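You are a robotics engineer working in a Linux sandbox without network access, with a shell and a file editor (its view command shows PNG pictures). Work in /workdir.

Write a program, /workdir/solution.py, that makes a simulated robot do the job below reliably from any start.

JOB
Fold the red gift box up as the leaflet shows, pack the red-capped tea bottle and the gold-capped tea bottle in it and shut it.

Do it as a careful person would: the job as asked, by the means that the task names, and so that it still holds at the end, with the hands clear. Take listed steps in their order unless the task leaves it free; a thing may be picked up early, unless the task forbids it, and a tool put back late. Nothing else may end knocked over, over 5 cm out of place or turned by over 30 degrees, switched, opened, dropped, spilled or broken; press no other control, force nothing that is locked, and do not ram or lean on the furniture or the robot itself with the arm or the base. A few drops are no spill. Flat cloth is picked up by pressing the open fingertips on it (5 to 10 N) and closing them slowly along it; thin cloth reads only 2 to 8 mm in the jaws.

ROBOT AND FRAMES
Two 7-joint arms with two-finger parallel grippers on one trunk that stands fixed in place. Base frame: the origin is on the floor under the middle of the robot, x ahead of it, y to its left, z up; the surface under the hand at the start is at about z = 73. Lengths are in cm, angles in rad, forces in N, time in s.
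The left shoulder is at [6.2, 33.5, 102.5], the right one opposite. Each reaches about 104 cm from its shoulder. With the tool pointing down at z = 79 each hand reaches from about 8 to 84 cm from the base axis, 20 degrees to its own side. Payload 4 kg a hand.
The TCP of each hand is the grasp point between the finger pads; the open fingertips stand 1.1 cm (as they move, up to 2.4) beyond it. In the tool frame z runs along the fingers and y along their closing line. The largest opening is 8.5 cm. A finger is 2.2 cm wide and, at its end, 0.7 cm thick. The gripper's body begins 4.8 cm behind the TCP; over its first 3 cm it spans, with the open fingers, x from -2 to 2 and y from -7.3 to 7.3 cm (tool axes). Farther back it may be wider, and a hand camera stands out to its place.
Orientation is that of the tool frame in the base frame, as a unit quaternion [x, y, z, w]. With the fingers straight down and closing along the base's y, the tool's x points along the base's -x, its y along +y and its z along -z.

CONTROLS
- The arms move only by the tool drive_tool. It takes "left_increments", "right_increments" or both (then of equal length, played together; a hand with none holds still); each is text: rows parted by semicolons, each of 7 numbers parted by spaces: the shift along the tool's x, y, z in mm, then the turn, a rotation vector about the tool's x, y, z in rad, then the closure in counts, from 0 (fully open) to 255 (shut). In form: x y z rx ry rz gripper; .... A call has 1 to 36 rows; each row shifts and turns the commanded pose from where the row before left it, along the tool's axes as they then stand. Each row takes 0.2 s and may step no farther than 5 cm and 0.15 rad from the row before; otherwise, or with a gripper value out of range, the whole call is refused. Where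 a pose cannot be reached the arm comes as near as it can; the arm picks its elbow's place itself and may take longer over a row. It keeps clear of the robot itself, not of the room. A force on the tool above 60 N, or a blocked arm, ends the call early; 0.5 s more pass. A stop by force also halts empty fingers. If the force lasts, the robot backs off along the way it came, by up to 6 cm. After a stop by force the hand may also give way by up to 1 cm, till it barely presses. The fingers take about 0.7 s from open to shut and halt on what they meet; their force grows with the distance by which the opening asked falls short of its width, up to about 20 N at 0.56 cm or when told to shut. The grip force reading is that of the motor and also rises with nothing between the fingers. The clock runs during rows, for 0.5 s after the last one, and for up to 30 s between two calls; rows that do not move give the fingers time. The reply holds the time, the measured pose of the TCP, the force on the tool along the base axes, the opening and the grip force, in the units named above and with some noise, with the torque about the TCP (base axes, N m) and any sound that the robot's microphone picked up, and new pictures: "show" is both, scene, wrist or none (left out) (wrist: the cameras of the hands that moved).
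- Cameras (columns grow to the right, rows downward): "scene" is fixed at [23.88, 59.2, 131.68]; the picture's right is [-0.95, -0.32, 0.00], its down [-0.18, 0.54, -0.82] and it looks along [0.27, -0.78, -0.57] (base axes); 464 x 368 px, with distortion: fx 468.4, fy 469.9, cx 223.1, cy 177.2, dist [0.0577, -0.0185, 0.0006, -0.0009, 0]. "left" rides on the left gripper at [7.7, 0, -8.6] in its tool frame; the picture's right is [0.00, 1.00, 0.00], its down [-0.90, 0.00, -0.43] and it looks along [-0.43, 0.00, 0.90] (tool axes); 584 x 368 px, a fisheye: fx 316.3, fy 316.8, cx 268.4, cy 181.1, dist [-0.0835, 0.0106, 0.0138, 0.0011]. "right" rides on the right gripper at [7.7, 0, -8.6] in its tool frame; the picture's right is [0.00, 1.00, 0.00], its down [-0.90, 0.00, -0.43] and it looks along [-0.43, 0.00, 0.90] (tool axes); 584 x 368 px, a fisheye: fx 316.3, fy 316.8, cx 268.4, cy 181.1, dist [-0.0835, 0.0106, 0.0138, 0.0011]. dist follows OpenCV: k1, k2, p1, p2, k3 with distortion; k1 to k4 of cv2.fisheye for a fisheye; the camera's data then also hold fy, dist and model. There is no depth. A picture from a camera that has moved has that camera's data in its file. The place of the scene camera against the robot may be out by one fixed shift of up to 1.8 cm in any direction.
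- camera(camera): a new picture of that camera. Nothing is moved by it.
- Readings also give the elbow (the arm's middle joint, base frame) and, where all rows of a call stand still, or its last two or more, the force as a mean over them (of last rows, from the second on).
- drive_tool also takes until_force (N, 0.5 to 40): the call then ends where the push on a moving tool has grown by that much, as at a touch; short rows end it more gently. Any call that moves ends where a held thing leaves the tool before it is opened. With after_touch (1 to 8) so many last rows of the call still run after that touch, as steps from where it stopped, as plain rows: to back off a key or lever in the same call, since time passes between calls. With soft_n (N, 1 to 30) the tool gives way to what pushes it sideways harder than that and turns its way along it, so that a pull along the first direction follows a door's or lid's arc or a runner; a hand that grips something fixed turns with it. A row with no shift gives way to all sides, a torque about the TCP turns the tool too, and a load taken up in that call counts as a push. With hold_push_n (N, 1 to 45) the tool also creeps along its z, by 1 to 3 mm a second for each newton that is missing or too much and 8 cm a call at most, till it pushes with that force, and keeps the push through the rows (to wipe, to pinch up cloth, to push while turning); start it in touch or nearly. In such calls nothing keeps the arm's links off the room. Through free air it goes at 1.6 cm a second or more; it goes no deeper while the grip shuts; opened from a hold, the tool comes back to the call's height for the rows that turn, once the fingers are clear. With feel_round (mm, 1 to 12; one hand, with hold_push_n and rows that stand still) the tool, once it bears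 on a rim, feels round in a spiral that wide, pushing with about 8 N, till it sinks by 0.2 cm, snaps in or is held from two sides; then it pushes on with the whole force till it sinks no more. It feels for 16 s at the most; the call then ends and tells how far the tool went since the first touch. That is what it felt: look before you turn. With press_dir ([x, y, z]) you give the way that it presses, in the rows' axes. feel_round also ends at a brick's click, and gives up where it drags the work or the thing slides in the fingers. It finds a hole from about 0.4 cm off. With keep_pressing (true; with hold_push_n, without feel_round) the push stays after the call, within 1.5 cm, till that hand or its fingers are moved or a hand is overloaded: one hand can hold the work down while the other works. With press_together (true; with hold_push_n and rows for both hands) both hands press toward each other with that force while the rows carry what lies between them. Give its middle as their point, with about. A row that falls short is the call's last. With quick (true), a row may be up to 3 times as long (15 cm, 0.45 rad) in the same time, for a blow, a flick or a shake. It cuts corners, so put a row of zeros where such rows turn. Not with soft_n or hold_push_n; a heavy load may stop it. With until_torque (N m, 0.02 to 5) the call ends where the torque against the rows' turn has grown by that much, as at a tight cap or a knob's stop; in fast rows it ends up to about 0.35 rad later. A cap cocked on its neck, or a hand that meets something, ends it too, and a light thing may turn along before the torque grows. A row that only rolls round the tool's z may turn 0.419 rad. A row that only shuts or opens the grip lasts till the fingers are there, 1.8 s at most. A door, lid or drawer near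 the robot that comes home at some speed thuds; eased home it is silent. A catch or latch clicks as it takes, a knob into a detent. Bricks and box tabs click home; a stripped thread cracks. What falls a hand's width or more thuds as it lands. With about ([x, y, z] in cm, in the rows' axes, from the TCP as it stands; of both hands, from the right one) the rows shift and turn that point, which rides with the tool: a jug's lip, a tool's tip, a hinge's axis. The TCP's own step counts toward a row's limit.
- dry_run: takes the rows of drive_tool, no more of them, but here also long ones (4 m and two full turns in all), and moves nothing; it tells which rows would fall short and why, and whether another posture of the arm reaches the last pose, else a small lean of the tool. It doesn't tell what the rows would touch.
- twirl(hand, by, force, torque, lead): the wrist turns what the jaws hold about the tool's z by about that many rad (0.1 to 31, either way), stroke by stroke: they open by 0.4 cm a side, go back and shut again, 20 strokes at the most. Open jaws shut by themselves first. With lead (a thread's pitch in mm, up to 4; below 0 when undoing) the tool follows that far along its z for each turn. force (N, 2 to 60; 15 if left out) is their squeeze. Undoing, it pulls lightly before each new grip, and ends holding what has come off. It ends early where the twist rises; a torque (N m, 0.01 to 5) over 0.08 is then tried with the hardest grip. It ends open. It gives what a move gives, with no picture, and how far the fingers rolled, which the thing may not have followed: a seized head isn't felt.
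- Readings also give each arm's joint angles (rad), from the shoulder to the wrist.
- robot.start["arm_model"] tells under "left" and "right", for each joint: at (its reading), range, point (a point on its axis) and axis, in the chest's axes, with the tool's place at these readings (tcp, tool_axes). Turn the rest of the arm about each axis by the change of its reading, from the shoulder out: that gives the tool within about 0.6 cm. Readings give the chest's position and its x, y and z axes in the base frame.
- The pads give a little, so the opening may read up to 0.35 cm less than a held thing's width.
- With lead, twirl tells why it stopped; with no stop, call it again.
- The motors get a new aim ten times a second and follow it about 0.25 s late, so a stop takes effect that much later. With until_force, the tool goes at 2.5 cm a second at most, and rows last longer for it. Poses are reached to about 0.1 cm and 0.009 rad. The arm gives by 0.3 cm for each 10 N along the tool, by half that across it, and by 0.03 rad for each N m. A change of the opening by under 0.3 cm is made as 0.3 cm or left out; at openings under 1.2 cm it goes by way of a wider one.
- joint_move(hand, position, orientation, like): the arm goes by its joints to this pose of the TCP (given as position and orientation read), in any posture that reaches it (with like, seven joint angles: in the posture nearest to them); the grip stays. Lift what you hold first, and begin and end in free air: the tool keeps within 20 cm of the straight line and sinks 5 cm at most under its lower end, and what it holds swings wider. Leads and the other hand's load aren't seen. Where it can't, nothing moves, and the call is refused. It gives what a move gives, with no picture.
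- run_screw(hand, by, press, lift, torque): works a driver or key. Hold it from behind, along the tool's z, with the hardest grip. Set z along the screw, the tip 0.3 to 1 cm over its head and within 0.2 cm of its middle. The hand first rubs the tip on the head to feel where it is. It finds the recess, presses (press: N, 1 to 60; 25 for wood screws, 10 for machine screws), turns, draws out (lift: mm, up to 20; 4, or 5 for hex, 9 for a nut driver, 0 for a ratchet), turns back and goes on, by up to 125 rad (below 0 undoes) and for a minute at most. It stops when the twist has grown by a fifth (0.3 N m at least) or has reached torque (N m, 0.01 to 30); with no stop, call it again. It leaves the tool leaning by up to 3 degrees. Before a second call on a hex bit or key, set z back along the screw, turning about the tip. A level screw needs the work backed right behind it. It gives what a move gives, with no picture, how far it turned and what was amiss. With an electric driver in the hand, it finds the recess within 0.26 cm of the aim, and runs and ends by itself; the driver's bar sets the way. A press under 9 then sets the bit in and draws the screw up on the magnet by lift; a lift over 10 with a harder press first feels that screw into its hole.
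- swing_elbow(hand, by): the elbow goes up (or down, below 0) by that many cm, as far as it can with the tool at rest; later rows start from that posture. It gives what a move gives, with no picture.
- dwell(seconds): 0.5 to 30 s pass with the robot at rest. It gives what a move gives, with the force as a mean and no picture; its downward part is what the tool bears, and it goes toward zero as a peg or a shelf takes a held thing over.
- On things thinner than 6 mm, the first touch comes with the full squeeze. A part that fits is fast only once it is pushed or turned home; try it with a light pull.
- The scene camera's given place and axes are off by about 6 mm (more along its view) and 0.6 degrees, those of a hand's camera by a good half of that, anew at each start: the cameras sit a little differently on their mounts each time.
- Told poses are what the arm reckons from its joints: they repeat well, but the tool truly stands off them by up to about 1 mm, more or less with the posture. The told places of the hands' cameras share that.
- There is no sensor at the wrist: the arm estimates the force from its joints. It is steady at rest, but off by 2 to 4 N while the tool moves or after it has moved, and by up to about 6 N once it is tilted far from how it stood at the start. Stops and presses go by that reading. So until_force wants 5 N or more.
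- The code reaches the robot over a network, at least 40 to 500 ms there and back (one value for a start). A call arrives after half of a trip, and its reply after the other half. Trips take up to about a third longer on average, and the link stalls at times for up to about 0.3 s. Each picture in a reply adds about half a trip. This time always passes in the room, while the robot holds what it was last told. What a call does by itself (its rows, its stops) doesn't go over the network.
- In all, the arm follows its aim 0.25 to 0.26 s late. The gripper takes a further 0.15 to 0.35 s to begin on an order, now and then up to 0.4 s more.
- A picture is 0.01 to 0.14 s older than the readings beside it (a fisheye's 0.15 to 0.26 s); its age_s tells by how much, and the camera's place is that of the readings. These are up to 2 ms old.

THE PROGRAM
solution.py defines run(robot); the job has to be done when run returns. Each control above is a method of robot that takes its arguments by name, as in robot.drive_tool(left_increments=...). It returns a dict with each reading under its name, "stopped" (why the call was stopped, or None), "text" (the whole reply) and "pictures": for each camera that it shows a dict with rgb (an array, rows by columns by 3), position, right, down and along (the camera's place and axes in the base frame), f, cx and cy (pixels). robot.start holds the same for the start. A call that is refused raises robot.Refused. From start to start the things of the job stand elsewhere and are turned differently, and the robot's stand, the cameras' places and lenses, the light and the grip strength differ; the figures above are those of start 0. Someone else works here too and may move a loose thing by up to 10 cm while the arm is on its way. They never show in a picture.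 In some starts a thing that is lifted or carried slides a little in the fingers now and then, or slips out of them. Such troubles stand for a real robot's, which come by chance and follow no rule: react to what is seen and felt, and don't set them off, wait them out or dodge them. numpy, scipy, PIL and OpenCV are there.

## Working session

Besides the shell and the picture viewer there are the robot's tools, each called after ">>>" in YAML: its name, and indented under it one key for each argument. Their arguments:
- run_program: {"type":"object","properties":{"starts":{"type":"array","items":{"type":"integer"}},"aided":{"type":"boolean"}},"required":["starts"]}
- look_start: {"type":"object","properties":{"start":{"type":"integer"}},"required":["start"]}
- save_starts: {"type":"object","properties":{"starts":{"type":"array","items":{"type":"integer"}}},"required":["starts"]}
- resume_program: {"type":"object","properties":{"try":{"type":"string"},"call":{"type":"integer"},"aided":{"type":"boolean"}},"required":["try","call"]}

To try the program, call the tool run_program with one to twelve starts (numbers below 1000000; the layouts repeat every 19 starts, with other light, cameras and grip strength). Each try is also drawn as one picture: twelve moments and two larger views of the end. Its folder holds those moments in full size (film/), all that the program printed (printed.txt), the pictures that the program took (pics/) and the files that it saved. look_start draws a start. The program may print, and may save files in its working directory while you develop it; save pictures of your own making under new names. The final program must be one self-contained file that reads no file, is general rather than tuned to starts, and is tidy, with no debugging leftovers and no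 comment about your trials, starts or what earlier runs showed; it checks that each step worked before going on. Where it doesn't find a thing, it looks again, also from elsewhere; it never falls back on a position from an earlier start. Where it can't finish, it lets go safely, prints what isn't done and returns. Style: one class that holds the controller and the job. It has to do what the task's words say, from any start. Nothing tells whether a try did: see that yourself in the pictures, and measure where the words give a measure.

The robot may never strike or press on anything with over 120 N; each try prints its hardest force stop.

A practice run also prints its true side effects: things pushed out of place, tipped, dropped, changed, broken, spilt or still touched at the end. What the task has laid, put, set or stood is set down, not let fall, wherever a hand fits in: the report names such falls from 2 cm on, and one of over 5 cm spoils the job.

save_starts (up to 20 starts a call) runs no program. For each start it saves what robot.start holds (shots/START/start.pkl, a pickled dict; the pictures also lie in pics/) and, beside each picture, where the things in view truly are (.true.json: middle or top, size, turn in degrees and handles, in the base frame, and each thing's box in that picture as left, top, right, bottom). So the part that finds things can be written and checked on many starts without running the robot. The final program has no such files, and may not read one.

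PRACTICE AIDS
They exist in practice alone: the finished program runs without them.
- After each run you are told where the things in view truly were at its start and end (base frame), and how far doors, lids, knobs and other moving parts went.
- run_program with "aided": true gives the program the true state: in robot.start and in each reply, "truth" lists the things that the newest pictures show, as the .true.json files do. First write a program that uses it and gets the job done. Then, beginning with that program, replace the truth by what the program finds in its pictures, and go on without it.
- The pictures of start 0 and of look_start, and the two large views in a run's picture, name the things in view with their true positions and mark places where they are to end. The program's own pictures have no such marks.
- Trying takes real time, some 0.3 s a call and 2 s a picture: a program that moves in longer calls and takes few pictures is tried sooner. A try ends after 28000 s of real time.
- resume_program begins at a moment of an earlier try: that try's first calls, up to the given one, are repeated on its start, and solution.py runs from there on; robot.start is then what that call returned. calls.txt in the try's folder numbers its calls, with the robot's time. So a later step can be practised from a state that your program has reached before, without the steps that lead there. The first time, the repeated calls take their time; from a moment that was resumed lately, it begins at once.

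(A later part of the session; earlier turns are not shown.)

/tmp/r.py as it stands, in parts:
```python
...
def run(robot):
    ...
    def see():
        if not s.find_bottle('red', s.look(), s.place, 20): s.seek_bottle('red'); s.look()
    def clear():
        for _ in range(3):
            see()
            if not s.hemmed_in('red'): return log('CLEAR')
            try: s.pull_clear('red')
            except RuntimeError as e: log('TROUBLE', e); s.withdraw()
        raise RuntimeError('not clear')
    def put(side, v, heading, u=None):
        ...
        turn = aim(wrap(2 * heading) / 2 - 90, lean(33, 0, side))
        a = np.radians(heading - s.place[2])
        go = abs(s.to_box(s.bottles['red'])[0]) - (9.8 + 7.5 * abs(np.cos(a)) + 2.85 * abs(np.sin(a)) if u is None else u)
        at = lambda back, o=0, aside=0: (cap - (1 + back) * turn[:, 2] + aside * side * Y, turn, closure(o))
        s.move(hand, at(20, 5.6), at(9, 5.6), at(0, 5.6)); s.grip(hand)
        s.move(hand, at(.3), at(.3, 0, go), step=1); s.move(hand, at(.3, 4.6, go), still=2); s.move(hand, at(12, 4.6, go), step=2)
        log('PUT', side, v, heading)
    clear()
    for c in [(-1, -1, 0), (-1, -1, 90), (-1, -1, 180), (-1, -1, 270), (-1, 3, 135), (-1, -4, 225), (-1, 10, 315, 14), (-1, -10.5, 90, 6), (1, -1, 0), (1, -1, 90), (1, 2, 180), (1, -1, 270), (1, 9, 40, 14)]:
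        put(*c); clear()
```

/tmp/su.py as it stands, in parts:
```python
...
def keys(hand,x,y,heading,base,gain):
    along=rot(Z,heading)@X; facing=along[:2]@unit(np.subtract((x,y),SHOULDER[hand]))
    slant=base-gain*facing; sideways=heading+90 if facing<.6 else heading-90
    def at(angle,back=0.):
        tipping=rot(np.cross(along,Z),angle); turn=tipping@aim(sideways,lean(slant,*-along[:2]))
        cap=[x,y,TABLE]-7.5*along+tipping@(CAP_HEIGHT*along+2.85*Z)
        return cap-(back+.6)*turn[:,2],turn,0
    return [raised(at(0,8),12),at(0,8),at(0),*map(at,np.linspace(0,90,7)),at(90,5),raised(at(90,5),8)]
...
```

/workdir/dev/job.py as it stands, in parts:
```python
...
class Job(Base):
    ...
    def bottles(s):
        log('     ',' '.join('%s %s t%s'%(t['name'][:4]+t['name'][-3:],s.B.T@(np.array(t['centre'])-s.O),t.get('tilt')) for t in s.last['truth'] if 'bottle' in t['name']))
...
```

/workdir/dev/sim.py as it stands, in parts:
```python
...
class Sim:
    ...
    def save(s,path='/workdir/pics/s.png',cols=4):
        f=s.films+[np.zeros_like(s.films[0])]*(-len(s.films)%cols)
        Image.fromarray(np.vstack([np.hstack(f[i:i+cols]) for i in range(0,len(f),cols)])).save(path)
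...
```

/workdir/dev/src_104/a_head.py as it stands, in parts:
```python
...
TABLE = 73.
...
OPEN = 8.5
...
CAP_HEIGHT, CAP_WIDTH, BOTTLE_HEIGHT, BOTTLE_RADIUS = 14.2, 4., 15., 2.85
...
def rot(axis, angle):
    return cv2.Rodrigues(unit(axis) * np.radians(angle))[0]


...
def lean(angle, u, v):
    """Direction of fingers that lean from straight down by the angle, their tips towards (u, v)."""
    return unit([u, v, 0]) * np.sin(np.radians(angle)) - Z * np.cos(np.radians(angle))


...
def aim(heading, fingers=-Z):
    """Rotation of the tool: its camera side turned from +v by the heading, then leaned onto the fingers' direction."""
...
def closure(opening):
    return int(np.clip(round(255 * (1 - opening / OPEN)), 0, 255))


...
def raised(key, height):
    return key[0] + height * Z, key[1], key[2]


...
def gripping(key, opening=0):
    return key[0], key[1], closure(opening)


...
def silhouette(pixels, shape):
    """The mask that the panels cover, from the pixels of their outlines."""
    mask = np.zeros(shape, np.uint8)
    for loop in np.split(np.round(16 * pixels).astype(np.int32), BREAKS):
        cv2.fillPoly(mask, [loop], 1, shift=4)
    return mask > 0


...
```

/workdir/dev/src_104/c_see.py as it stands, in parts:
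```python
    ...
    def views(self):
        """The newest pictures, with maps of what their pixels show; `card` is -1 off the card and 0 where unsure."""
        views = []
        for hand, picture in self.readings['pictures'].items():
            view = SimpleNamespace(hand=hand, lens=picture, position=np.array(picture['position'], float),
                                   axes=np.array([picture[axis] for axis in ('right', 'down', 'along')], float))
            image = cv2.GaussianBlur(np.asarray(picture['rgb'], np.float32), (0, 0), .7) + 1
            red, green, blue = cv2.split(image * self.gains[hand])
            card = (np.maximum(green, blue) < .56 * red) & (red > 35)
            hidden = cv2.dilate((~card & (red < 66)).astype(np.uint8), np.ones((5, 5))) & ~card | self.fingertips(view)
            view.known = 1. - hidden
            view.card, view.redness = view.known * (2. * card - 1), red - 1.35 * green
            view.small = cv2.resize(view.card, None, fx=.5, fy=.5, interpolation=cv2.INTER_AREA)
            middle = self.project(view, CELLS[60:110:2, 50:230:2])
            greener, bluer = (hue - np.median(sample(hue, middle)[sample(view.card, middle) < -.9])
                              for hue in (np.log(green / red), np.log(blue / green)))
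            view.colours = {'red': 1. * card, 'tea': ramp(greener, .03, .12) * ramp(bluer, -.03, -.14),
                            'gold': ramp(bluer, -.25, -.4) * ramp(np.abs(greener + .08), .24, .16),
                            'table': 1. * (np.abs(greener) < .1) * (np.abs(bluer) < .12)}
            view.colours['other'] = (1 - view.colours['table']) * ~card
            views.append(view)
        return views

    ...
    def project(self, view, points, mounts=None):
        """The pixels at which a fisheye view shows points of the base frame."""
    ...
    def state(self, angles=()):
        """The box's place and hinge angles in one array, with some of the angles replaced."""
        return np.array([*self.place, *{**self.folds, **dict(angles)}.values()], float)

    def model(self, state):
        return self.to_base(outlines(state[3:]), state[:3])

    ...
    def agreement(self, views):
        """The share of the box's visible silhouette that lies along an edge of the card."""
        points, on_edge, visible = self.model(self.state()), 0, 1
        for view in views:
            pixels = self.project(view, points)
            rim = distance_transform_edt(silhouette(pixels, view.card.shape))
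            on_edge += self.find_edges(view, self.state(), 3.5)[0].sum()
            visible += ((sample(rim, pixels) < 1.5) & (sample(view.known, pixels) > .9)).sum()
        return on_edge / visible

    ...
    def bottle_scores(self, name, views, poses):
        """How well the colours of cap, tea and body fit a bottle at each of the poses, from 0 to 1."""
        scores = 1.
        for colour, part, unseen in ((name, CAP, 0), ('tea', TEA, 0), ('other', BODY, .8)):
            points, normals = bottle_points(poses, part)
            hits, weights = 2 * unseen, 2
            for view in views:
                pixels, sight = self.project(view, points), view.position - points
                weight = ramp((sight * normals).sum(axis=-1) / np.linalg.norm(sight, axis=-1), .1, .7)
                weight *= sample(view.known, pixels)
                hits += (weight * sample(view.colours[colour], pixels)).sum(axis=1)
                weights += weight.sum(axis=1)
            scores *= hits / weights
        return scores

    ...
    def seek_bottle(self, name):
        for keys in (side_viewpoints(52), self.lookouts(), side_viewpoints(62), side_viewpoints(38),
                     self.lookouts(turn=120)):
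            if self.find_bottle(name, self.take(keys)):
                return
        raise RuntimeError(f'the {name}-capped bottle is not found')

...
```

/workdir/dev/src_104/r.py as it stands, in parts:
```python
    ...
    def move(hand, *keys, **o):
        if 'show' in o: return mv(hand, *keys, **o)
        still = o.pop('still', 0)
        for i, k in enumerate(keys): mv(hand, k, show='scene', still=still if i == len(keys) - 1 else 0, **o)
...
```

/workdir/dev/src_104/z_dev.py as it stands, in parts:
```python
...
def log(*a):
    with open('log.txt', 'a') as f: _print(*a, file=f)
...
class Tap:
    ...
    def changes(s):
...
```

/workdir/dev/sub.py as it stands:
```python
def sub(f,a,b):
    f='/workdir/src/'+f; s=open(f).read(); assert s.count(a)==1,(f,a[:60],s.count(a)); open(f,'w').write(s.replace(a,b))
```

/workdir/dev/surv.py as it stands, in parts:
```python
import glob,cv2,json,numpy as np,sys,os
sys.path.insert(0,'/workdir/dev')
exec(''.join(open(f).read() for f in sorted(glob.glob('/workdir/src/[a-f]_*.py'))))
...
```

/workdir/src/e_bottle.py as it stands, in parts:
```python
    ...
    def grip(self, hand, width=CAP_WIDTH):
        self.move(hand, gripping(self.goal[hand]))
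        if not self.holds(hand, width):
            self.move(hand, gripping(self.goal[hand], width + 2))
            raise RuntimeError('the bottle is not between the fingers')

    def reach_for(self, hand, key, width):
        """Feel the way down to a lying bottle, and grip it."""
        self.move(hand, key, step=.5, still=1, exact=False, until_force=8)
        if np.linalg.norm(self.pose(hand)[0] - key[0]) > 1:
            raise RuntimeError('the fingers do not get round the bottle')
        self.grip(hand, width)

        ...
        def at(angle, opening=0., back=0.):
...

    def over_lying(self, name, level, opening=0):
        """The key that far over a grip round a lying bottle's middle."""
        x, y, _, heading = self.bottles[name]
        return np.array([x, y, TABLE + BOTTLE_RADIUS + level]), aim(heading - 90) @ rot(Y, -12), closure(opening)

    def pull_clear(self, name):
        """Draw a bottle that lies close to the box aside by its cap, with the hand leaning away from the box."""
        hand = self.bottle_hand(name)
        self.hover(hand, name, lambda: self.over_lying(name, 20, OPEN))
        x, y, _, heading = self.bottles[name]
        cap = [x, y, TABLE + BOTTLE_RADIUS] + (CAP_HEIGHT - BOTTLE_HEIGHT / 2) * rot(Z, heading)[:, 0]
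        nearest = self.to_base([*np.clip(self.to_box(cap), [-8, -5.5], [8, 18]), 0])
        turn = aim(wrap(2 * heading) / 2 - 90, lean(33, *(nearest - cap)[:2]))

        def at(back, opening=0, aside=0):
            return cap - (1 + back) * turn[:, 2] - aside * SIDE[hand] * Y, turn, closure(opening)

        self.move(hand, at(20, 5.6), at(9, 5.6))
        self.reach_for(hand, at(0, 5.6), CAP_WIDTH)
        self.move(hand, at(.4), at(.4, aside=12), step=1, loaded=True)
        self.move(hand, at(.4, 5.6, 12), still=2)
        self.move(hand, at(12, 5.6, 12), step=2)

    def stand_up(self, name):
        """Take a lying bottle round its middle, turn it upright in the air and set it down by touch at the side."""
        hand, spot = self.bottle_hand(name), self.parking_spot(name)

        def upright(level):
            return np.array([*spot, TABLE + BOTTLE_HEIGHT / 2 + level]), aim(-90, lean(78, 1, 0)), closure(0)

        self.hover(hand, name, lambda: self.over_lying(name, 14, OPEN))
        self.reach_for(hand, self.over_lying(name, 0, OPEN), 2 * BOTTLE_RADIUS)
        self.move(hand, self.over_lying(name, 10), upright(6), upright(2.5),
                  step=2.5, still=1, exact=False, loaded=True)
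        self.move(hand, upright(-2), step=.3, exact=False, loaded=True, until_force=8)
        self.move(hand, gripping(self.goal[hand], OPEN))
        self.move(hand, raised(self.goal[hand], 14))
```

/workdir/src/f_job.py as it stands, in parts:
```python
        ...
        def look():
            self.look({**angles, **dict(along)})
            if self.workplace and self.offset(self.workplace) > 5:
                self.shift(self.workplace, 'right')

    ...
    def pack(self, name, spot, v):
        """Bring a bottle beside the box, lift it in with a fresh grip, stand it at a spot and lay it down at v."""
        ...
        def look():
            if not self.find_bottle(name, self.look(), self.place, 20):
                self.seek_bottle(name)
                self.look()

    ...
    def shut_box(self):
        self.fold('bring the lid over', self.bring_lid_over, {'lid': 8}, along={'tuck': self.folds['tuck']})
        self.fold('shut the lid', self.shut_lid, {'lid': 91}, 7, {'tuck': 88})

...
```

>>> resume_program:
  try: "105_start1048"
  call: 390
  aided: true

```text
start 1048: the program ran to its end; ended at 1373 s after 126 calls; force stops 0; side effects: none; picture: runs/107_start1048/film.png
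truly, at the start (base frame, cm): red gift box middle [44.4, 3.2, 73.1], turned -121.0 degrees; red-capped tea bottle middle [58.1, 43.1, 80.3], turned -9.0 degrees; red gift box inside top [44.8, 2.9, 73.3], turned -121.0 degrees; gold-capped tea bottle middle [65.6, -23.6, 80.3], turned -139.0 degrees; gold bottle cap middle [65.6, -23.6, 87.2], turned -139.0 degrees; red bottle cap middle [58.1, 43.1, 87.2], turned -9.0 degrees; red gift box right lid wing middle [55.9, -16.7, 73.1], turned to 0.0 degrees (shut 90.0, open 0.0); red gift box right back ear middle [46.5, -12.5, 73.1], turned to 0.0 degrees (shut 90.0, open 0.0); red gift box back wall middle [53.0, -2.1, 73.1], turned to -0.0 degrees (shut 90.0, open 0.0); red gift box lid middle [61.5, -7.2, 73.1], turned to -0.0 degrees (shut 90.0, open 0.0); red gift box right outer wall middle [37.7, -8.0, 73.1], turned to 0.0 degrees (shut 90.0, open 0.0); red gift box tuck flap middle [69.6, -12.1, 73.1], turned to -0.0 degrees (shut 90.0, open 0.0); red gift box right wall top middle [35.8, -11.1, 73.1], turned to 0.0 degrees (shut 90.0, open 0.0); red gift box left lid wing middle [67.3, 2.1, 73.1], turned to 0.0 degrees (shut 90.0, open 0.0); red gift box left front ear middle [42.4, 18.8, 73.1], turned to -0.0 degrees (shut 90.0, open 0.0); red gift box left back ear middle [59.3, 8.5, 73.1], turned to 0.0 degrees (shut 90.0, open 0.0)
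truly, at the end (base frame, cm): red gift box middle [51.4, -4.6, 73.1], turned -92.0 degrees; red-capped tea bottle middle [53.2, 14.2, 75.8], turned 167.0 degrees; red gift box inside top [51.8, -4.6, 73.3], turned -92.0 degrees; gold-capped tea bottle middle [62.8, -39.5, 80.3], turned -139.0 degrees; red gift box left lid wing middle [63.1, 3.6, 85.2], turned to 85.2 degrees (shut 90.0, open 0.0); red gift box left wall top middle [51.8, 4.7, 79.9], turned to 88.3 degrees (shut 90.0, open 0.0); red bottle cap middle [54.7, 20.9, 75.7], turned 167.0 degrees; red gift box left outer wall middle [51.8, 5.0, 76.5], turned to 89.6 degrees (shut 90.0, open 0.0); red gift box left inner wall middle [51.8, 4.3, 76.6], turned to 91.0 degrees (shut 90.0, open 0.0); red gift box lid middle [63.8, -5.1, 83.0], turned to -62.0 degrees (shut 90.0, open 0.0); red gift box tuck flap middle [68.4, -5.3, 88.9], turned to 83.1 degrees (shut 90.0, open 0.0); red gift box right lid wing middle [62.4, -13.7, 85.2], turned to 85.9 degrees (shut 90.0, open 0.0); gold bottle cap middle [62.8, -39.5, 87.2], turned -139.0 degrees; red gift box back wall middle [58.1, -4.9, 76.5], turned to 90.6 degrees (shut 90.0, open 0.0); red gift box front wall middle [44.7, -4.3, 76.5], turned to 89.5 degrees (shut 90.0, open 0.0); red gift box right wall top middle [51.0, -13.9, 79.9], turned to 90.2 degrees (shut 90.0, open 0.0)
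truly, parts that move: red gift box right lid wing turns from 90 (shut) to 0 (open) degrees: 0 at the start, 0 to 86.1 on the way, 85.9 at the end; red gift box right back ear turns from 90 (shut) to 0 (open) degrees: 0 at the start, 0 to 89.6 on the way, 89.6 at the end; red gift box back wall turns from 90 (shut) to 0 (open) degrees: -0 at the start, -0 to 90.6 on the way, 90.6 at the end; red gift box lid turns from 90 (shut) to 0 (open) degrees: -0 at the start, -62 to -0 on the way, -62 at the end; red gift box right outer wall turns from 90 (shut) to 0 (open) degrees: 0 at the start, 0 to 89.6 on the way, 89.6 at the end; red gift box tuck flap turns from 90 (shut) to 0 (open) degrees: -0 at the start, -0 to 83.1 on the way, 83.1 at the end; red gift box right wall top turns from 90 (shut) to 0 (open) degrees: 0 at the start, 0 to 90.2 on the way, 90.2 at the end; red gift box left lid wing turns from 90 (shut) to 0 (open) degrees: 0 at the start, 0 to 85.4 on the way, 85.2 at the end
CRASH RuntimeError('not clear')
```

```bash
cd /workdir; grep -E "PUT|CLEAR|TROUBLE|pull_clear|reach_for|   ! [^t]|Error" runs/107_start1048/log.txt | cut -c1-130 | sed -n 1,150p
```

```text
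[9 1038s] pull_clear:1177 L(-15.0 12.6 9.5) F(1 -0 2) o5.64 | 
[10 1042s] reach_for:1085 L(-10.0 12.6 2.0) F(0 0 3) o5.64 | @51.4,-2.5,-93
[11 1044s] reach_for:1088 L(-9.9 12.6 1.8) F(1 0 4) o3.97 | 
[12 1048s] pull_clear:1179 L(-22.1 12.2 2.1) F(2 1 1) o3.97 | red@58.9,23.1,75.9 t89
[13 1049s] pull_clear:1180 L(-22.2 12.2 2.3) F(2 1 3) o5.64 | red@58.9,23.1,75.8 t90
[14 1052s] pull_clear:1181 L(-28.5 12.2 12.1) F(3 0 2) o5.64 | 
CLEAR
[28 1091s] reach_for:1085 L(-26.0 5.5 1.8) F(0 0 2) | 
[29 1093s] reach_for:1088 L(-26.0 5.3 0.9) F(-0 1 2) o5.51 | 
PUT -1 -1 2.4000000000000004
[56 1151s] pull_clear:1177 L(-18.3 6.5 9.6) F(0 -0 2) o5.59 | 
[57 1156s] reach_for:1085 L(-13.3 6.6 2.0) F(-0 -2 3) o5.59 | 
[58 1158s] reach_for:1088 L(-13.2 6.6 1.8) F(-0 -2 3) o3.89 | 
[59 1161s] pull_clear:1179 L(-25.3 5.7 2.0) F(2 2 -0) o3.89 | red@52.1,22.8,75.9 t90
[60 1163s] pull_clear:1180 L(-25.5 5.7 2.3) F(1 2 2) o5.59 | 
[61 1165s] pull_clear:1181 L(-31.9 5.8 12.0) F(2 1 2) o5.59 | 
CLEAR
[75 1207s] reach_for:1085 L(-25.4 -1.2 1.8) F(-0 1 4) | 
[76 1209s] reach_for:1088 L(-25.4 -1.4 1.0) F(-1 0 4) o5.51 | red@52.1,23.0,75.8 t90
PUT -1 -1 91.19999999999999
[104 1290s] pull_clear:1177 L(-13.6 -0.8 9.6) F(1 1 3) o5.64 | 
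[105 1294s] reach_for:1085 L(-8.7 -0.8 2.0) F(1 -1 4) o5.67 | @51.4,-4.6,-92 red@53.0,14.3,75.8 t90
[106 1297s] reach_for:1088 L(-8.7 -0.8 2.0) F(1 -1 6) o5.51 | 
[107 1298s] reach_for:1088 L(-8.8 -0.7 1.9) F(2 0 2) o5.99 | red@53.2,14.2,75.8 t90
TROUBLE the bottle is not between the fingers
TROUBLE the bottle is not as it was seen
TROUBLE the bottle is not as it was seen
    raise RuntimeError('not clear')
RuntimeError: not clear
```

```bash
cd /workdir; grep -v -E "straighten|rise:|take:" runs/107_start1048/log.txt | cut -c1-150 | tail -42 | head -36; python3 - <<'E'
import glob,os
from PIL import Image, ImageDraw
fs=sorted(glob.glob('runs/107_start1048/pics/*.png'))[-9:]
W,H=520,327
n=len(fs);cols=3
im=Image.new('RGB',(W*cols,H*((n+cols-1)//cols)))
for i,f in enumerate(fs):
    a=Image.open(f).convert('RGB').resize((W,H)); ImageDraw.Draw(a).text((3,3),os.path.basename(f),fill='yellow'); im.paste(a,(W*(i%cols),H*(i//cols)))
im.save('/tmp/m.png')
E
ls dev
```

```text
[113 1316s] hover:1094 L(-17.2 0.7 21.7) F(0 0 1) | 
    V bottle red 0.06 [53.23  4.36  0.    0.  ] err 9.84
    V bottle red 0.38 [53.38 14.26 90.   77.4 ] err 0.19
[114 1322s] hover:1094 L(-18.5 0.8 21.7) F(1 -2 2) | 
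    V bottle red 0.29 [52.58 10.96  0.    0.  ] err 3.30
    V bottle red 0.43 [ 52.5   11.74  90.   257.4 ] err 2.56
[115 1328s] hover:1094 L(-16.4 0.1 21.7) F(-0 2 0) | 
    V bottle red 0.08 [53.7   4.94  0.    0.  ] err 9.27
    V bottle red 0.40 [53.4  14.24 90.   77.4 ] err 0.20
[116 1334s] hover:1094 L(-18.5 0.9 21.7) F(1 1 1) | 
    V bottle red 0.31 [52.6  10.94  0.    0.  ] err 3.31
    V bottle red 0.44 [ 52.58  11.71  90.   256.44] err 2.57
TROUBLE the bottle is not as it was seen
[117 1336s] withdraw:366 L(-18.5 0.9 21.8) F(1 1 1) R(15.9 3.5 32.4) F(1 1 -0) | 
    V box 51.7,-4.4,-92.9 err 0.27 0.18 -0.9 agree 0.75
    V bottle red 0.06 [54.29  8.03  0.    0.  ] err 6.26
    V bottle red 0.39 [ 53.04  11.88  90.   258.6 ] err 2.32
[122 1352s] hover:1094 L(-16.6 0.6 21.7) F(-0 1 1) | 
    V bottle red 0.06 [52.04 11.88  0.    0.  ] err 2.59
    V bottle red 0.40 [53.39 14.11 90.   77.4 ] err 0.21
[123 1358s] hover:1094 L(-18.4 0.8 21.7) F(2 2 0) | 
    V bottle red 0.30 [52.54 11.01  0.    0.  ] err 3.26
    V bottle red 0.43 [ 52.48  11.8   90.   256.2 ] err 2.51
[124 1364s] hover:1094 L(-16.5 0.1 21.7) F(-0 1 -1) | 
    V bottle red 0.09 [53.18  5.1   0.    0.  ] err 9.10
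    V bottle red 0.40 [53.38 14.15 90.   78.2 ] err 0.19
[125 1370s] hover:1094 L(-18.4 0.7 21.7) F(0 1 1) | 
    V bottle red 0.29 [52.53 10.97  0.    0.  ] err 3.30
    V bottle red 0.43 [ 52.51  11.8   90.   257.  ] err 2.50
TROUBLE the bottle is not as it was seen
[126 1372s] withdraw:366 L(-18.4 0.7 21.7) F(0 1 1) R(17.7 3.5 32.4) F(2 2 -1) | 
Traceback (most recent call last):
  File "solution.py", line 1415, in run
    try: f(robot)
         ~^^^^^^^
  File "solution.py", line 1464, in run
bal.py
c_see_old.py
cam.py
cast.py
clear.py
crease.py
data.py
e1.py
final_v1.py
final_v2.py
inbox.py
job.py
job_v1.py
kin.py
last.sh
latch.py
lay.py
lib0.py
mk.sh
mont.py
outl.py
post.py
prise.py
r.py
sim.py
smoke.py
src_090
src_104
src_early_flaps
st_back.pkl
sub.py
sum.py
surv.py
t1.py
t2.py
t3.py
vt.py
z_dev_truth.py
```

View /tmp/m.png

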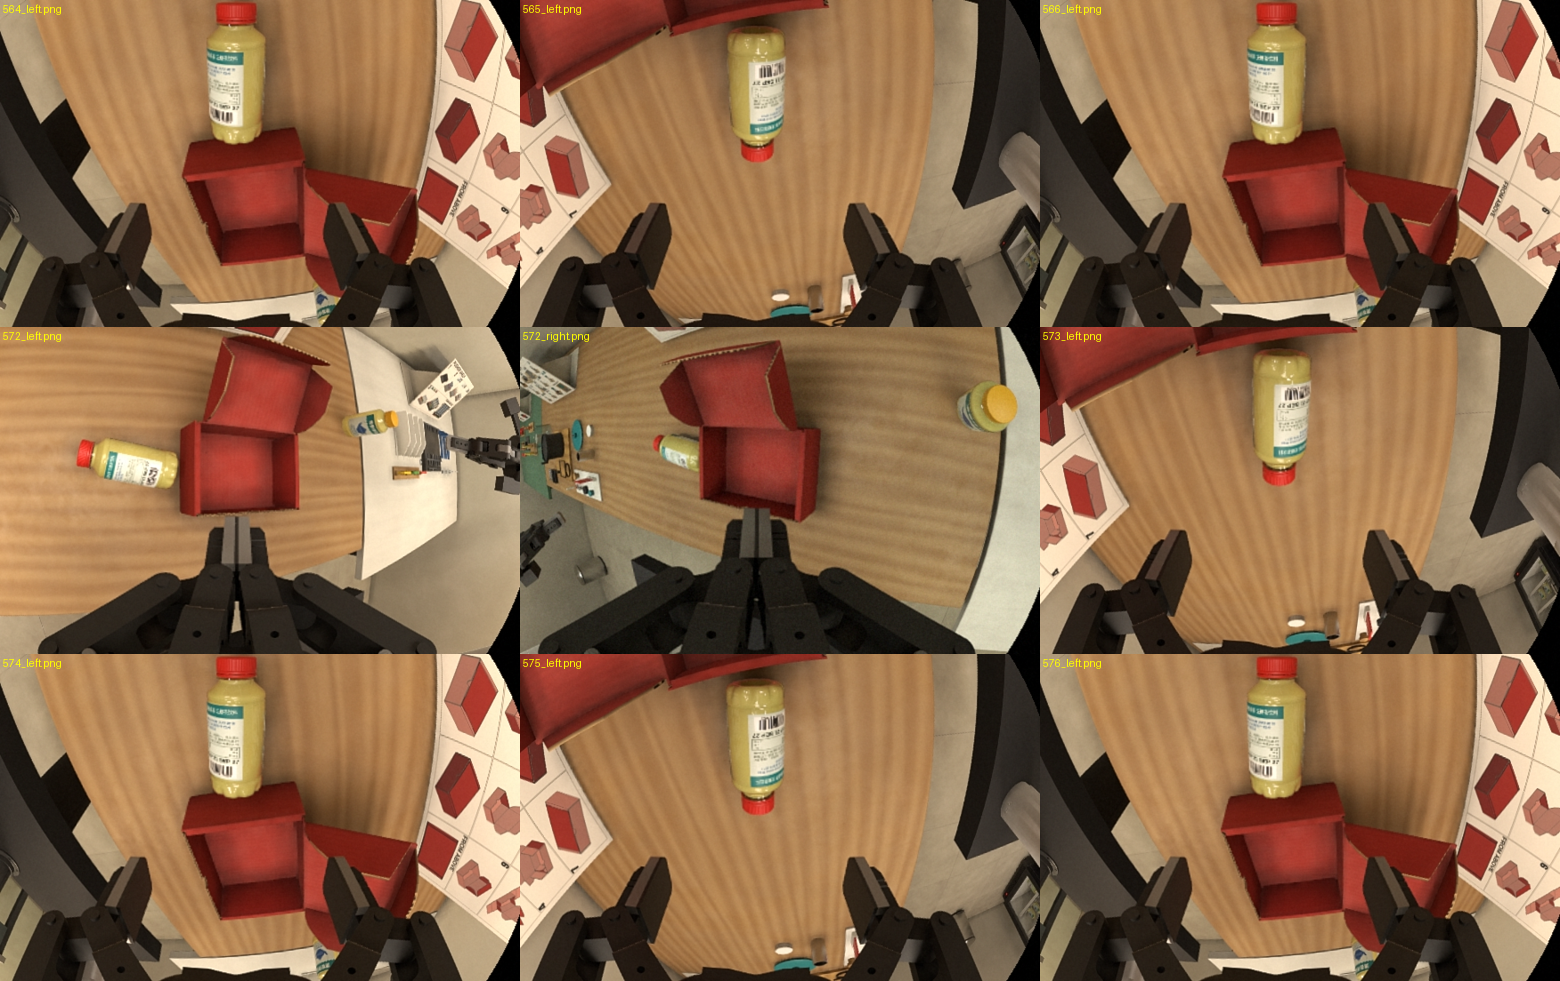

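```bash
cd /workdir; cat > /tmp/e.py <<'E'
import sys; sys.path.insert(0,'/workdir/dev')
from sub import sub
sub('c_see.py','''            view.colours = {'red': 1. * card, 'tea': ramp''','''            view.colours = {'tea': ramp''')
sub('c_see.py','''        for view in views:
            for other in self.bottles.keys() - {name}:''','''        for view in views:
            box = silhouette(self.project(view, self.model(self.state())), view.card.shape)
            view.colours['red'] = (view.card > 0) * (1 + .5 * lying * ~box)     # red off the box tells cap from foot
            for other in self.bottles.keys() - {name}:''')
sub('c_see.py','fit a bottle at each of the poses, from 0 to 1."""','fit a bottle at each of the poses; 0 is not at all."""')
E
python3 /tmp/e.py; grep -n "colours\[" src/*.py | cut -c1-140; sed -i 's/for c in \[(-1, -1, 0), /for c in [/' /tmp/r.py; dev/mk.sh src/z_dev.py src/r.py /tmp/r.py
```

```text
src/c_see.py:29:            view.colours['other'] = (1 - view.colours['table']) * ~card
src/c_see.py:158:        bare = np.array([sample(view.colours['table'] * view.known, seen) for view, seen in zip(views, pixels)])
src/c_see.py:184:                hits += (weight * sample(view.colours[colour], pixels)).sum(axis=1)
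src/c_see.py:193:            view.colours['red'] = (view.card > 0) * (1 + .5 * lying * ~box)     # red off the box tells cap from foot
src/c_see.py:195:                view.colours['tea'] *= 1 - self.hull(view, bottle_points(self.bottles[other][None], TEA)[0])
1466 solution.py
```

>>> resume_program:
  try: "105_start1048"
  call: 390
  aided: true

```text
start 1048: the program ran to its end; ended at 2066 s after 388 calls; force stops 0; side effects: gift tea is still touched; picture: runs/108_start1048/film.png
truly, at the start (base frame, cm): red gift box middle [44.4, 3.2, 73.1], turned -121.0 degrees; red-capped tea bottle middle [58.1, 43.1, 80.3], turned -9.0 degrees; red gift box inside top [44.8, 2.9, 73.3], turned -121.0 degrees; gold-capped tea bottle middle [65.6, -23.6, 80.3], turned -139.0 degrees; gold bottle cap middle [65.6, -23.6, 87.2], turned -139.0 degrees; red bottle cap middle [58.1, 43.1, 87.2], turned -9.0 degrees; red gift box right lid wing middle [55.9, -16.7, 73.1], turned to 0.0 degrees (shut 90.0, open 0.0); red gift box right back ear middle [46.5, -12.5, 73.1], turned to 0.0 degrees (shut 90.0, open 0.0); red gift box back wall middle [53.0, -2.1, 73.1], turned to -0.0 degrees (shut 90.0, open 0.0); red gift box lid middle [61.5, -7.2, 73.1], turned to -0.0 degrees (shut 90.0, open 0.0); red gift box right outer wall middle [37.7, -8.0, 73.1], turned to 0.0 degrees (shut 90.0, open 0.0); red gift box tuck flap middle [69.6, -12.1, 73.1], turned to -0.0 degrees (shut 90.0, open 0.0); red gift box right wall top middle [35.8, -11.1, 73.1], turned to 0.0 degrees (shut 90.0, open 0.0); red gift box left lid wing middle [67.3, 2.1, 73.1], turned to 0.0 degrees (shut 90.0, open 0.0); red gift box left front ear middle [42.4, 18.8,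 73.1], turned to -0.0 degrees (shut 90.0, open 0.0); red gift box left back ear middle [59.3, 8.5, 73.1], turned to 0.0 degrees (shut 90.0, open 0.0)
truly, at the end (base frame, cm): red gift box middle [51.9, -5.4, 73.1], turned -92.0 degrees; red-capped tea bottle middle [48.2, -19.0, 95.7], turned 93.0 degrees; red gift box inside top [52.3, -5.4, 73.3], turned -92.0 degrees; gold-capped tea bottle middle [62.8, -39.5, 80.3], turned -139.0 degrees; red bottle cap middle [54.7, -17.0, 96.2], turned 93.0 degrees; red gift box right wall top middle [51.5, -14.7, 79.9], turned to 90.2 degrees (shut 90.0, open 0.0); red gift box right lid wing middle [62.8, -14.5, 85.3], turned to 85.9 degrees (shut 90.0, open 0.0); red gift box right outer wall middle [51.5, -15.1, 76.5], turned to 89.6 degrees (shut 90.0, open 0.0); red gift box right inner wall middle [51.5, -14.4, 76.5], turned to 89.2 degrees (shut 90.0, open 0.0); red gift box front wall middle [45.2, -5.2, 76.5], turned to 89.5 degrees (shut 90.0, open 0.0); red gift box lid middle [64.3, -5.9, 83.0], turned to -61.7 degrees (shut 90.0, open 0.0); red gift box tuck flap middle [68.8, -6.1, 88.9], turned to 83.1 degrees (shut 90.0, open 0.0); red gift box back wall middle [58.6, -5.7, 76.5], turned to 90.5 degrees (shut 90.0, open 0.0); gold bottle cap middle [62.8, -39.5, 87.2], turned -139.0 degrees; red gift box left wall top middle [52.3, 3.9, 79.9], turned to 88.4 degrees (shut 90.0, open 0.0); red gift box left lid wing middle [63.5, 2.8, 85.3], turned to 85.3 degrees (shut 90.0, open 0.0)
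truly, parts that move: red gift box right lid wing turns from 90 (shut) to 0 (open) degrees: 0 at the start, 0 to 86.1 on the way, 85.9 at the end; red gift box right back ear turns from 90 (shut) to 0 (open) degrees: 0 at the start, 0 to 89.6 on the way, 89.6 at the end; red gift box back wall turns from 90 (shut) to 0 (open) degrees: -0 at the start, -0 to 90.6 on the way, 90.5 at the end; red gift box lid turns from 90 (shut) to 0 (open) degrees: -0 at the start, -62 to -0 on the way, -61.7 at the end; red gift box right outer wall turns from 90 (shut) to 0 (open) degrees: 0 at the start, 0 to 89.6 on the way, 89.6 at the end; red gift box tuck flap turns from 90 (shut) to 0 (open) degrees: -0 at the start, -0 to 83.1 on the way, 83.1 at the end; red gift box right wall top turns from 90 (shut) to 0 (open) degrees: 0 at the start, 0 to 90.2 on the way, 90.2 at the end; red gift box left lid wing turns from 90 (shut) to 0 (open) degrees: 0 at the start, 0 to 85.4 on the way, 85.3 at the end
CRASH RuntimeError('a pose was out of reach')
```

```bash
cd /workdir; grep -E "PUT|TROUBLE|reach_for:1086.*o5|pull_clear:1180|   ! [^t]|Error" runs/108_start1048/log.txt | cut -c1-130 | sed -n 1,100p; grep -n "reach_for\|pull_clear" runs/108_start1048/log.txt | head -5 | cut -c1-60
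```

```text
PUT -1 -1 90.0
TROUBLE the bottle is not as it was seen
PUT -1 -1 180.0
PUT -1 -1 274.0
PUT -1 3 135.0
PUT -1 -4 219.6
PUT -1 10 312.6
PUT -1 -10.5 86.39999999999999
   ! left hand out of reach, approached as far as the arm can: row 1 (row 1: joint 4 at its end (1 is at the shoulder); short by 0
   ! left hand out of reach, approached as far as the arm can: row 1 (row 1: joint 4 at its end (1 is at the shoulder); short by 1
   ! left hand out of reach, approached as far as the arm can: row 1 (row 1: joint 4 at its end (1 is at the shoulder); short by 2
TROUBLE a pose was out of reach
   ! left hand out of reach, approached as far as the arm can: row 23 (row 23: joint 4 at its end (1 is at the shoulder); short by
    raise RuntimeError('a pose was out of reach')
RuntimeError: a pose was out of reach
17:[9 1038s] pull_clear:1179 L(-15.1 12.5 9.6) F(1 -0 3) o5.
18:[10 1042s] reach_for:1087 L(-10.1 12.5 2.0) F(0 -1 3) o5.
19:[11 1044s] reach_for:1090 L(-10.0 12.5 1.8) F(1 -0 3) o3.
20:[12 1048s] pull_clear:1181 L(-22.3 12.1 2.0) F(2 1 1) o3.
21:[13 1049s] pull_clear:1182 L(-22.4 12.1 2.3) F(2 0 2) o5.
```

```bash
cd /workdir; awk '/^PUT/{p=1} /^CLEAR/{p=0; print} p' runs/108_start1048/log.txt | grep -E "PUT|CLEAR|TROUBLE|V bottle|reach_for|pull_clear:1181|hover" | cut -c1-110
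```

```text
CLEAR
PUT -1 -1 90.0
    V bottle red 0.07 [53.34  9.06  0.    0.  ] err 5.52
    V bottle red 0.57 [52.71 14.64 90.   86.4 ] err 0.34
[55 1156s] hover:1096 L(-16.9 0.1 21.7) F(0 -2 2) | 
    V bottle red 0.31 [52.46 10.79  0.    0.  ] err 3.72
    V bottle red 0.43 [ 52.12  12.08  90.   268.46] err 2.43
[56 1162s] hover:1096 L(-14.8 -0.4 21.8) F(-0 3 0) | 
    V bottle red 0.08 [52.97  5.48  0.    0.  ] err 9.04
    V bottle red 0.52 [52.84 14.83 90.   88.8 ] err 0.55
[57 1168s] hover:1096 L(-17.1 0.3 21.8) F(1 0 1) | 
    V bottle red 0.30 [53.2  11.79  0.    0.  ] err 2.82
    V bottle red 0.42 [ 52.26  12.09  90.   267.  ] err 2.42
[58 1174s] hover:1096 L(-14.8 -0.2 21.8) F(-0 1 1) | 
    V bottle red 0.12 [51.81  4.64  0.    0.  ] err 9.88
    V bottle red 0.50 [52.83 14.84 90.   87.6 ] err 0.55
TROUBLE the bottle is not as it was seen
    V bottle red 0.07 [53.34  8.97  0.    0.  ] err 5.61
    V bottle red 0.56 [52.74 14.61 90.   85.89] err 0.36
[64 1189s] hover:1096 L(-16.9 0.1 21.8) F(2 -0 2) | 
    V bottle red 0.32 [52.59 10.86  0.    0.  ] err 3.65
    V bottle red 0.67 [52.49 14.66 90.   90.  ] err 0.18
[66 1200s] reach_for:1087 L(-23.3 -0.5 2.0) F(-0 0 3) o5.64 | 
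[67 1202s] reach_for:1090 L(-23.2 -0.5 1.8) F(-0 1 4) o3.97 | 
[68 1205s] pull_clear:1181 L(-35.4 -1.2 2.1) F(3 -0 1) o3.97 | red@52.2,26.8,75.9 t89
    V bottle red 0.01 [53.64 11.58  0.    0.  ] err 15.19
    V bottle red 0.10 [ 52.24  15.    90.   270.8 ] err 11.70
    V bottle red 0.04 [52.5 32.3  0.   0. ] err 5.61
    V bottle red 0.70 [52.53 27.05 90.   89.04] err 0.48
CLEAR
PUT -1 -1 180.0
    V bottle red 0.04 [54.7   9.48  0.    0.  ] err 2.48
    V bottle red 0.36 [ 52.4   10.55  90.   176.4 ] err 0.15
[111 1320s] hover:1096 L(-13.0 0.1 21.8) F(1 0 1) | 
    V bottle red 0.17 [51.2  8.7  0.   0. ] err 2.08
    V bottle red 0.65 [ 52.26  10.3   90.   178.2 ] err 0.17
[113 1331s] reach_for:1087 L(-12.1 -6.8 2.1) F(0 0 2) o5.64 | @51.5,-3.0,-92
[114 1333s] reach_for:1090 L(-11.9 -6.8 1.9) F(-0 -0 2) o4.00 | 
[115 1336s] pull_clear:1181 L(-24.1 -7.6 2.2) F(4 0 1) o4.00 | red@52.3,22.4,75.9 t89
    V bottle red 0.01 [49.21 10.96  0.    0.  ] err 11.94
    V bottle red 0.09 [ 58.85  17.31  90.   286.92] err 8.35
    V bottle red 0.04 [48.55 25.95  0.    0.  ] err 5.10
    V bottle red 0.76 [ 52.38  23.05  90.   176.  ] err 0.56
CLEAR
PUT -1 -1 274.0
    V bottle red 0.05 [52.72 10.96  0.    0.  ] err 3.58
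    V bottle red 0.60 [ 52.62  14.28  90.   270.  ] err 0.47
[158 1448s] hover:1096 L(-17.7 0.3 21.7) F(0 1 1) | 
    V bottle red 0.06 [54.09  6.83  0.    0.  ] err 7.89
    V bottle red 0.51 [ 52.67  14.18  90.   270.  ] err 0.56
[160 1456s] reach_for:1087 L(-10.2 0.5 2.0) F(-0 0 2) o5.64 | @51.6,-3.7,-90
[161 1458s] reach_for:1090 L(-10.0 0.5 1.8) F(-0 0 2) o4.00 | 
[162 1462s] pull_clear:1181 L(-22.2 0.3 2.1) F(3 -2 1) o4.00 | red@52.3,26.7,75.9 t89
    V bottle red 0.00 [51.06 12.45  0.    0.  ] err 14.30
    V bottle red 0.03 [ 53.36  16.5   90.   268.4 ] err 10.26
    V bottle red 0.06 [52.7  22.11  0.    0.  ] err 4.60
    V bottle red 0.68 [ 52.28  26.9   90.   277.2 ] err 0.20
CLEAR
PUT -1 3 135.0
    V bottle red 0.03 [55.61 10.75  0.    0.  ] err 2.25
    V bottle red 0.52 [ 55.69  13.03  90.   132.94] err 0.09
[205 1578s] hover:1096 L(-16.6 3.6 21.8) F(1 -0 1) | 
    V bottle red 0.16 [55.94 10.23  0.    0.  ] err 2.79
    V bottle red 0.72 [ 55.44  12.98  90.   133.4 ] err 0.17
[207 1589s] reach_for:1087 L(-21.0 -1.5 2.0) F(2 1 2) o5.59 | 
[208 1591s] reach_for:1090 L(-20.9 -1.5 1.8) F(2 1 2) o4.00 | 
[209 1595s] pull_clear:1181 L(-33.1 -1.5 2.0) F(2 -0 2) o4.00 | red@55.5,25.0,75.9 t89
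    V bottle red 0.00 [57.03  9.92  0.    0.  ] err 15.26
    V bottle red 0.08 [ 59.33  15.39  90.   267.6 ] err 10.44
    V bottle red 0.04 [52.52 30.    0.    0.  ] err 5.73
    V bottle red 0.74 [ 55.61  25.55  90.   131.4 ] err 0.46
CLEAR
PUT -1 -4 219.6
    V bottle red 0.03 [48.65 11.52  0.    0.  ] err 1.69
    V bottle red 0.54 [ 49.4   13.19  90.   228.2 ] err 0.60
[252 1707s] hover:1096 L(-17.0 -2.8 21.8) F(2 2 1) | 
    V bottle red 0.10 [45.95  6.79  0.    0.  ] err 7.01
    V bottle red 0.63 [ 48.92  12.87  90.   223.8 ] err 0.35
[254 1718s] reach_for:1087 L(-11.4 -7.9 2.0) F(3 -0 4) o5.64 | @51.9,-4.5,-88
[255 1720s] reach_for:1090 L(-11.3 -7.8 1.8) F(3 -0 4) o3.92 J4=2.33 | red@49.0,13.1,75.8 t90
[256 1723s] pull_clear:1181 L(-23.4 -8.1 2.1) F(2 0 -2) o3.92 J4=2.40 | red@48.8,25.2,76.1 t90
    V bottle red 0.00 [47.81 11.63  0.    0.  ] err 13.69
    V bottle red 0.03 [ 46.21  14.93  90.   270.  ] err 10.64
    V bottle red 0.06 [46.7 24.7  0.   0. ] err 1.99
    V bottle red 0.68 [ 48.99  25.85  90.   223.97] err 0.67
CLEAR
PUT -1 10 312.6
    V bottle red 0.02 [62.21  7.22  0.    0.  ] err 2.69
    V bottle red 0.22 [ 62.02   9.92  90.   302.4 ] err 0.03
[299 1828s] hover:1096 L(-15.1 9.9 21.7) F(-0 1 1) | 
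    V bottle red 0.13 [65.07  3.07  0.    0.  ] err 7.49
    V bottle red 0.41 [ 61.92   9.74  90.   309.6 ] err 0.18
[301 1835s] reach_for:1087 L(-9.0 14.2 2.0) F(1 -1 4) o5.59 | @51.6,-5.5,-91
[302 1837s] reach_for:1090 L(-8.8 14.2 1.9) F(1 -1 7) o4.00 | 
[303 1841s] pull_clear:1181 L(-21.0 14.2 2.1) F(3 1 3) o4.00 | red@61.9,22.1,75.9 t89
    V bottle red 0.01 [62.53 15.64  0.    0.  ] err 6.39
    V bottle red 0.06 [ 62.9   13.52  90.   261.  ] err 8.54
    V bottle red 0.08 [61.7  22.07  0.    0.  ] err 0.21
    V bottle red 0.62 [ 61.73  22.7   90.   309.4 ] err 0.72
CLEAR
PUT -1 -10.5 86.39999999999999
    V bottle red 0.01 [46.49  0.13  0.    0.  ] err 4.31
    V bottle red 0.52 [42.24  0.48 90.   82.8 ] err 0.13
[346 1948s] hover:1096 L(-5.1 -10.4 21.7) F(0 1 2) | 
    V bottle red 0.14 [45.06  2.98  0.    0.  ] err 3.72
    V bottle red 0.65 [42.24  0.68 90.   86.8 ] err 0.08
[348 1958s] reach_for:1087 L(-11.9 -9.9 2.0) F(1 1 1) o5.59 J4=2.41 | 
[349 1960s] reach_for:1090 L(-11.8 -9.8 1.8) F(1 1 1) o4.05 J4=2.41 | 
[350 1963s] pull_clear:1181 L(-23.9 -10.5 2.2) F(3 0 -1) o4.05 J4=2.52 | red@42.1,12.7,76.0 t89
TROUBLE a pose was out of reach
    V bottle red 0.02 [46.35 10.05  0.    0.  ] err 5.01
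    V bottle red 0.72 [42.48 12.7  90.   85.2 ] err 0.38
[360 1992s] hover:1096 L(-17.4 -10.5 21.8) F(1 -1 3) | 
    V bottle red 0.11 [44.63  9.88  0.    0.  ] err 3.79
    V bottle red 0.71 [42.08 12.75 90.   86.8 ] err 0.06
[362 1999s] reach_for:1087 L(-23.8 -10.6 2.0) F(1 1 2) o5.59 | 
[363 2001s] reach_for:1090 L(-23.6 -10.6 1.8) F(0 0 2) o3.92 | 
[364 2004s] pull_clear:1181 L(-35.8 -11.3 2.0) F(3 0 0) o3.92 | red@42.1,24.8,75.9 t89
    V bottle red 0.01 [48.52  8.99  0.    0.  ] err 17.03
    V bottle red 0.06 [ 44.64  13.91  90.   289.4 ] err 11.16
    V bottle red 0.07 [43.8  32.85  0.    0.  ] err 8.21
    V bottle red 0.13 [39.  27.5 90.  45. ] err 4.19
    V bottle red 0.02 [43.75 25.85  0.    0.  ] err 1.87
    V bottle red 0.56 [42.58 24.97 90.   83.7 ] err 0.42
CLEAR
```

```bash
cd /workdir; cat > /tmp/e.py <<'E'
import sys; sys.path.insert(0,'/workdir/dev')
from sub import sub
sub('e_bottle.py','''    def over_lying(self, name, level, opening=0):
        """The key that far over a grip round a lying bottle's middle."""
        x, y, _, heading = self.bottles[name]
        return np.array([x, y, TABLE + BOTTLE_RADIUS + level]), aim(heading - 90) @ rot(Y, -12), closure(opening)
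''','''    def over_lying(self, name, level, opening=0, pitch=-12):
        """The key that far over a grip round a lying bottle's middle."""
        x, y, _, heading = self.bottles[name]
        return np.array([x, y, TABLE + BOTTLE_RADIUS + level]), aim(heading - 90) @ rot(Y, pitch), closure(opening)
''')
sub('e_bottle.py','self.over_lying(name, 20, OPEN))','self.over_lying(name, 20, OPEN, pitch=4))')
sub('e_bottle.py','self.over_lying(name, 14, OPEN))','self.over_lying(name, 16, OPEN, pitch=0))')
sub('e_bottle.py','''        self.move(hand, at(20, 5.6), at(9, 5.6))
        self.reach_for(hand, at(0, 5.6), CAP_WIDTH)
        self.move(hand, at(.4), at(.4, aside=12), step=1, loaded=True)
        self.move(hand, at(.4, 5.6, 12), still=2)
        self.move(hand, at(12, 5.6, 12), step=2)
''','''        self.move(hand, raised(at(9, 5.6), 10), at(9, 5.6), exact=False)
        self.reach_for(hand, at(0, 5.6), CAP_WIDTH)
        self.move(hand, at(.4), at(.4, aside=12), step=1, exact=False, loaded=True)
        self.move(hand, gripping(self.goal[hand], 6), still=2)
        self.move(hand, raised(self.goal[hand], 12), step=2, exact=False)
''')
E
python3 /tmp/e.py
python3 - <<'E'
s=open('/tmp/r.py').read()
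s=s[:s.index("    clear()\n    for c")].replace("'red'","'gold'")
s+='''    s.look(); s.seek_bottle('gold'); s.seek_bottle('red'); s.look()
    s.pack('red', (5, .5), 3)
    s.seek_bottle('gold'); x, y = s.bottles['gold'][:2]
    up = lambda l, o: (np.array([x, y, TABLE + 7.5 + l]), aim(-90, lean(78, 1, 0)), closure(o))
    s.move('right', up(16, OPEN), up(0, OPEN), still=1); s.grip('right', 5.7); s.move('right', up(6, 0))
    s.bottles['gold'] = np.array([55, -32, 90, 0.]); s.move('right', s.over_lying('gold', 10), s.over_lying('gold', 0), step=2, still=1)
    s.move('right', s.over_lying('gold', 0, OPEN), still=2); s.move('right', s.over_lying('gold', 20, OPEN))
    clear()
    for c in [(1, -1, 0), (1, -1, 90), (1, 2, 180), (1, -1, 270), (1, 9, 40, 14)]:
        put(*c); clear()
    put(1, -3, 150); see()
    s.pack('gold', (5, -3.2), -2.7); s.shut_box()
    log('END', s.robot.changes())
'''
open('/tmp/r.py','w').write(s)
E
dev/mk.sh src/z_dev.py src/r.py /tmp/r.py
```

```text
1476 solution.py
```

>>> resume_program:
  try: "105_start1048"
  call: 390
  aided: true

```text
start 1048: the program ran to its end; ended at 1679 s after 257 calls; force stops 0; side effects: none; picture: runs/109_start1048/film.png
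truly, at the start (base frame, cm): red gift box middle [44.4, 3.2, 73.1], turned -121.0 degrees; red-capped tea bottle middle [58.1, 43.1, 80.3], turned -9.0 degrees; red gift box inside top [44.8, 2.9, 73.3], turned -121.0 degrees; gold-capped tea bottle middle [65.6, -23.6, 80.3], turned -139.0 degrees; gold bottle cap middle [65.6, -23.6, 87.2], turned -139.0 degrees; red bottle cap middle [58.1, 43.1, 87.2], turned -9.0 degrees; red gift box right lid wing middle [55.9, -16.7, 73.1], turned to 0.0 degrees (shut 90.0, open 0.0); red gift box right back ear middle [46.5, -12.5, 73.1], turned to 0.0 degrees (shut 90.0, open 0.0); red gift box back wall middle [53.0, -2.1, 73.1], turned to -0.0 degrees (shut 90.0, open 0.0); red gift box lid middle [61.5, -7.2, 73.1], turned to -0.0 degrees (shut 90.0, open 0.0); red gift box right outer wall middle [37.7, -8.0, 73.1], turned to 0.0 degrees (shut 90.0, open 0.0); red gift box tuck flap middle [69.6, -12.1, 73.1], turned to -0.0 degrees (shut 90.0, open 0.0); red gift box right wall top middle [35.8, -11.1, 73.1], turned to 0.0 degrees (shut 90.0, open 0.0); red gift box left lid wing middle [67.3, 2.1, 73.1], turned to 0.0 degrees (shut 90.0, open 0.0); red gift box left front ear middle [42.4, 18.8, 73.1], turned to -0.0 degrees (shut 90.0, open 0.0); red gift box left back ear middle [59.3, 8.5, 73.1], turned to 0.0 degrees (shut 90.0, open 0.0)
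truly, at the end (base frame, cm): red gift box middle [51.7, -0.7, 73.1], turned -94.0 degrees; red-capped tea bottle middle [54.7, -1.6, 76.1], turned -3.0 degrees; red gift box inside top [52.1, -0.7, 73.3], turned -94.0 degrees; gold-capped tea bottle middle [52.9, -14.0, 75.8], turned 89.0 degrees; red gift box right lid wing middle [62.4, -10.2, 85.2], turned to 85.9 degrees (shut 90.0, open 0.0); red gift box left lid wing middle [63.7, 7.2, 85.2], turned to 85.1 degrees (shut 90.0, open 0.0); red gift box tuck flap middle [68.8, -2.0, 88.8], turned to 83.1 degrees (shut 90.0, open 0.0); red gift box left wall top middle [52.4, 8.6, 79.9], turned to 88.4 degrees (shut 90.0, open 0.0); red gift box right wall top middle [51.0, -10.0, 79.9], turned to 89.2 degrees (shut 90.0, open 0.0); red gift box lid middle [64.1, -1.6, 82.9], turned to -61.9 degrees (shut 90.0, open 0.0); red gift box left outer wall middle [52.4, 9.0, 76.5], turned to 89.6 degrees (shut 90.0, open 0.0); red gift box left inner wall middle [52.4, 8.2, 76.6], turned to 91.0 degrees (shut 90.0, open 0.0); red gift box right outer wall middle [51.0, -10.3, 76.5], turned to 89.6 degrees (shut 90.0, open 0.0); red gift box right inner wall middle [51.0, -9.6, 76.6], turned to 90.2 degrees (shut 90.0, open 0.0); red bottle cap middle [55.0, 5.3, 76.0], turned -3.0 degrees; gold bottle cap middle [46.1, -13.7, 75.7], turned 89.0 degrees
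truly, parts that move: red gift box right lid wing turns from 90 (shut) to 0 (open) degrees: 0 at the start, 0 to 86.1 on the way, 85.9 at the end; red gift box right back ear turns from 90 (shut) to 0 (open) degrees: 0 at the start, 0 to 89.6 on the way, 89.6 at the end; red gift box back wall turns from 90 (shut) to 0 (open) degrees: -0 at the start, -0 to 90.6 on the way, 90.1 at the end; red gift box lid turns from 90 (shut) to 0 (open) degrees: -0 at the start, -61.9 to -0 on the way, -61.9 at the end; red gift box right outer wall turns from 90 (shut) to 0 (open) degrees: 0 at the start, 0 to 90 on the way, 89.6 at the end; red gift box tuck flap turns from 90 (shut) to 0 (open) degrees: -0 at the start, -0 to 83.1 on the way, 83.1 at the end; red gift box right wall top turns from 90 (shut) to 0 (open) degrees: 0 at the start, 0 to 90.2 on the way, 89.2 at the end; red gift box left lid wing turns from 90 (shut) to 0 (open) degrees: 0 at the start, 0 to 85.4 on the way, 85.1 at the end
CRASH RuntimeError('the gold-capped bottle is not found')
```

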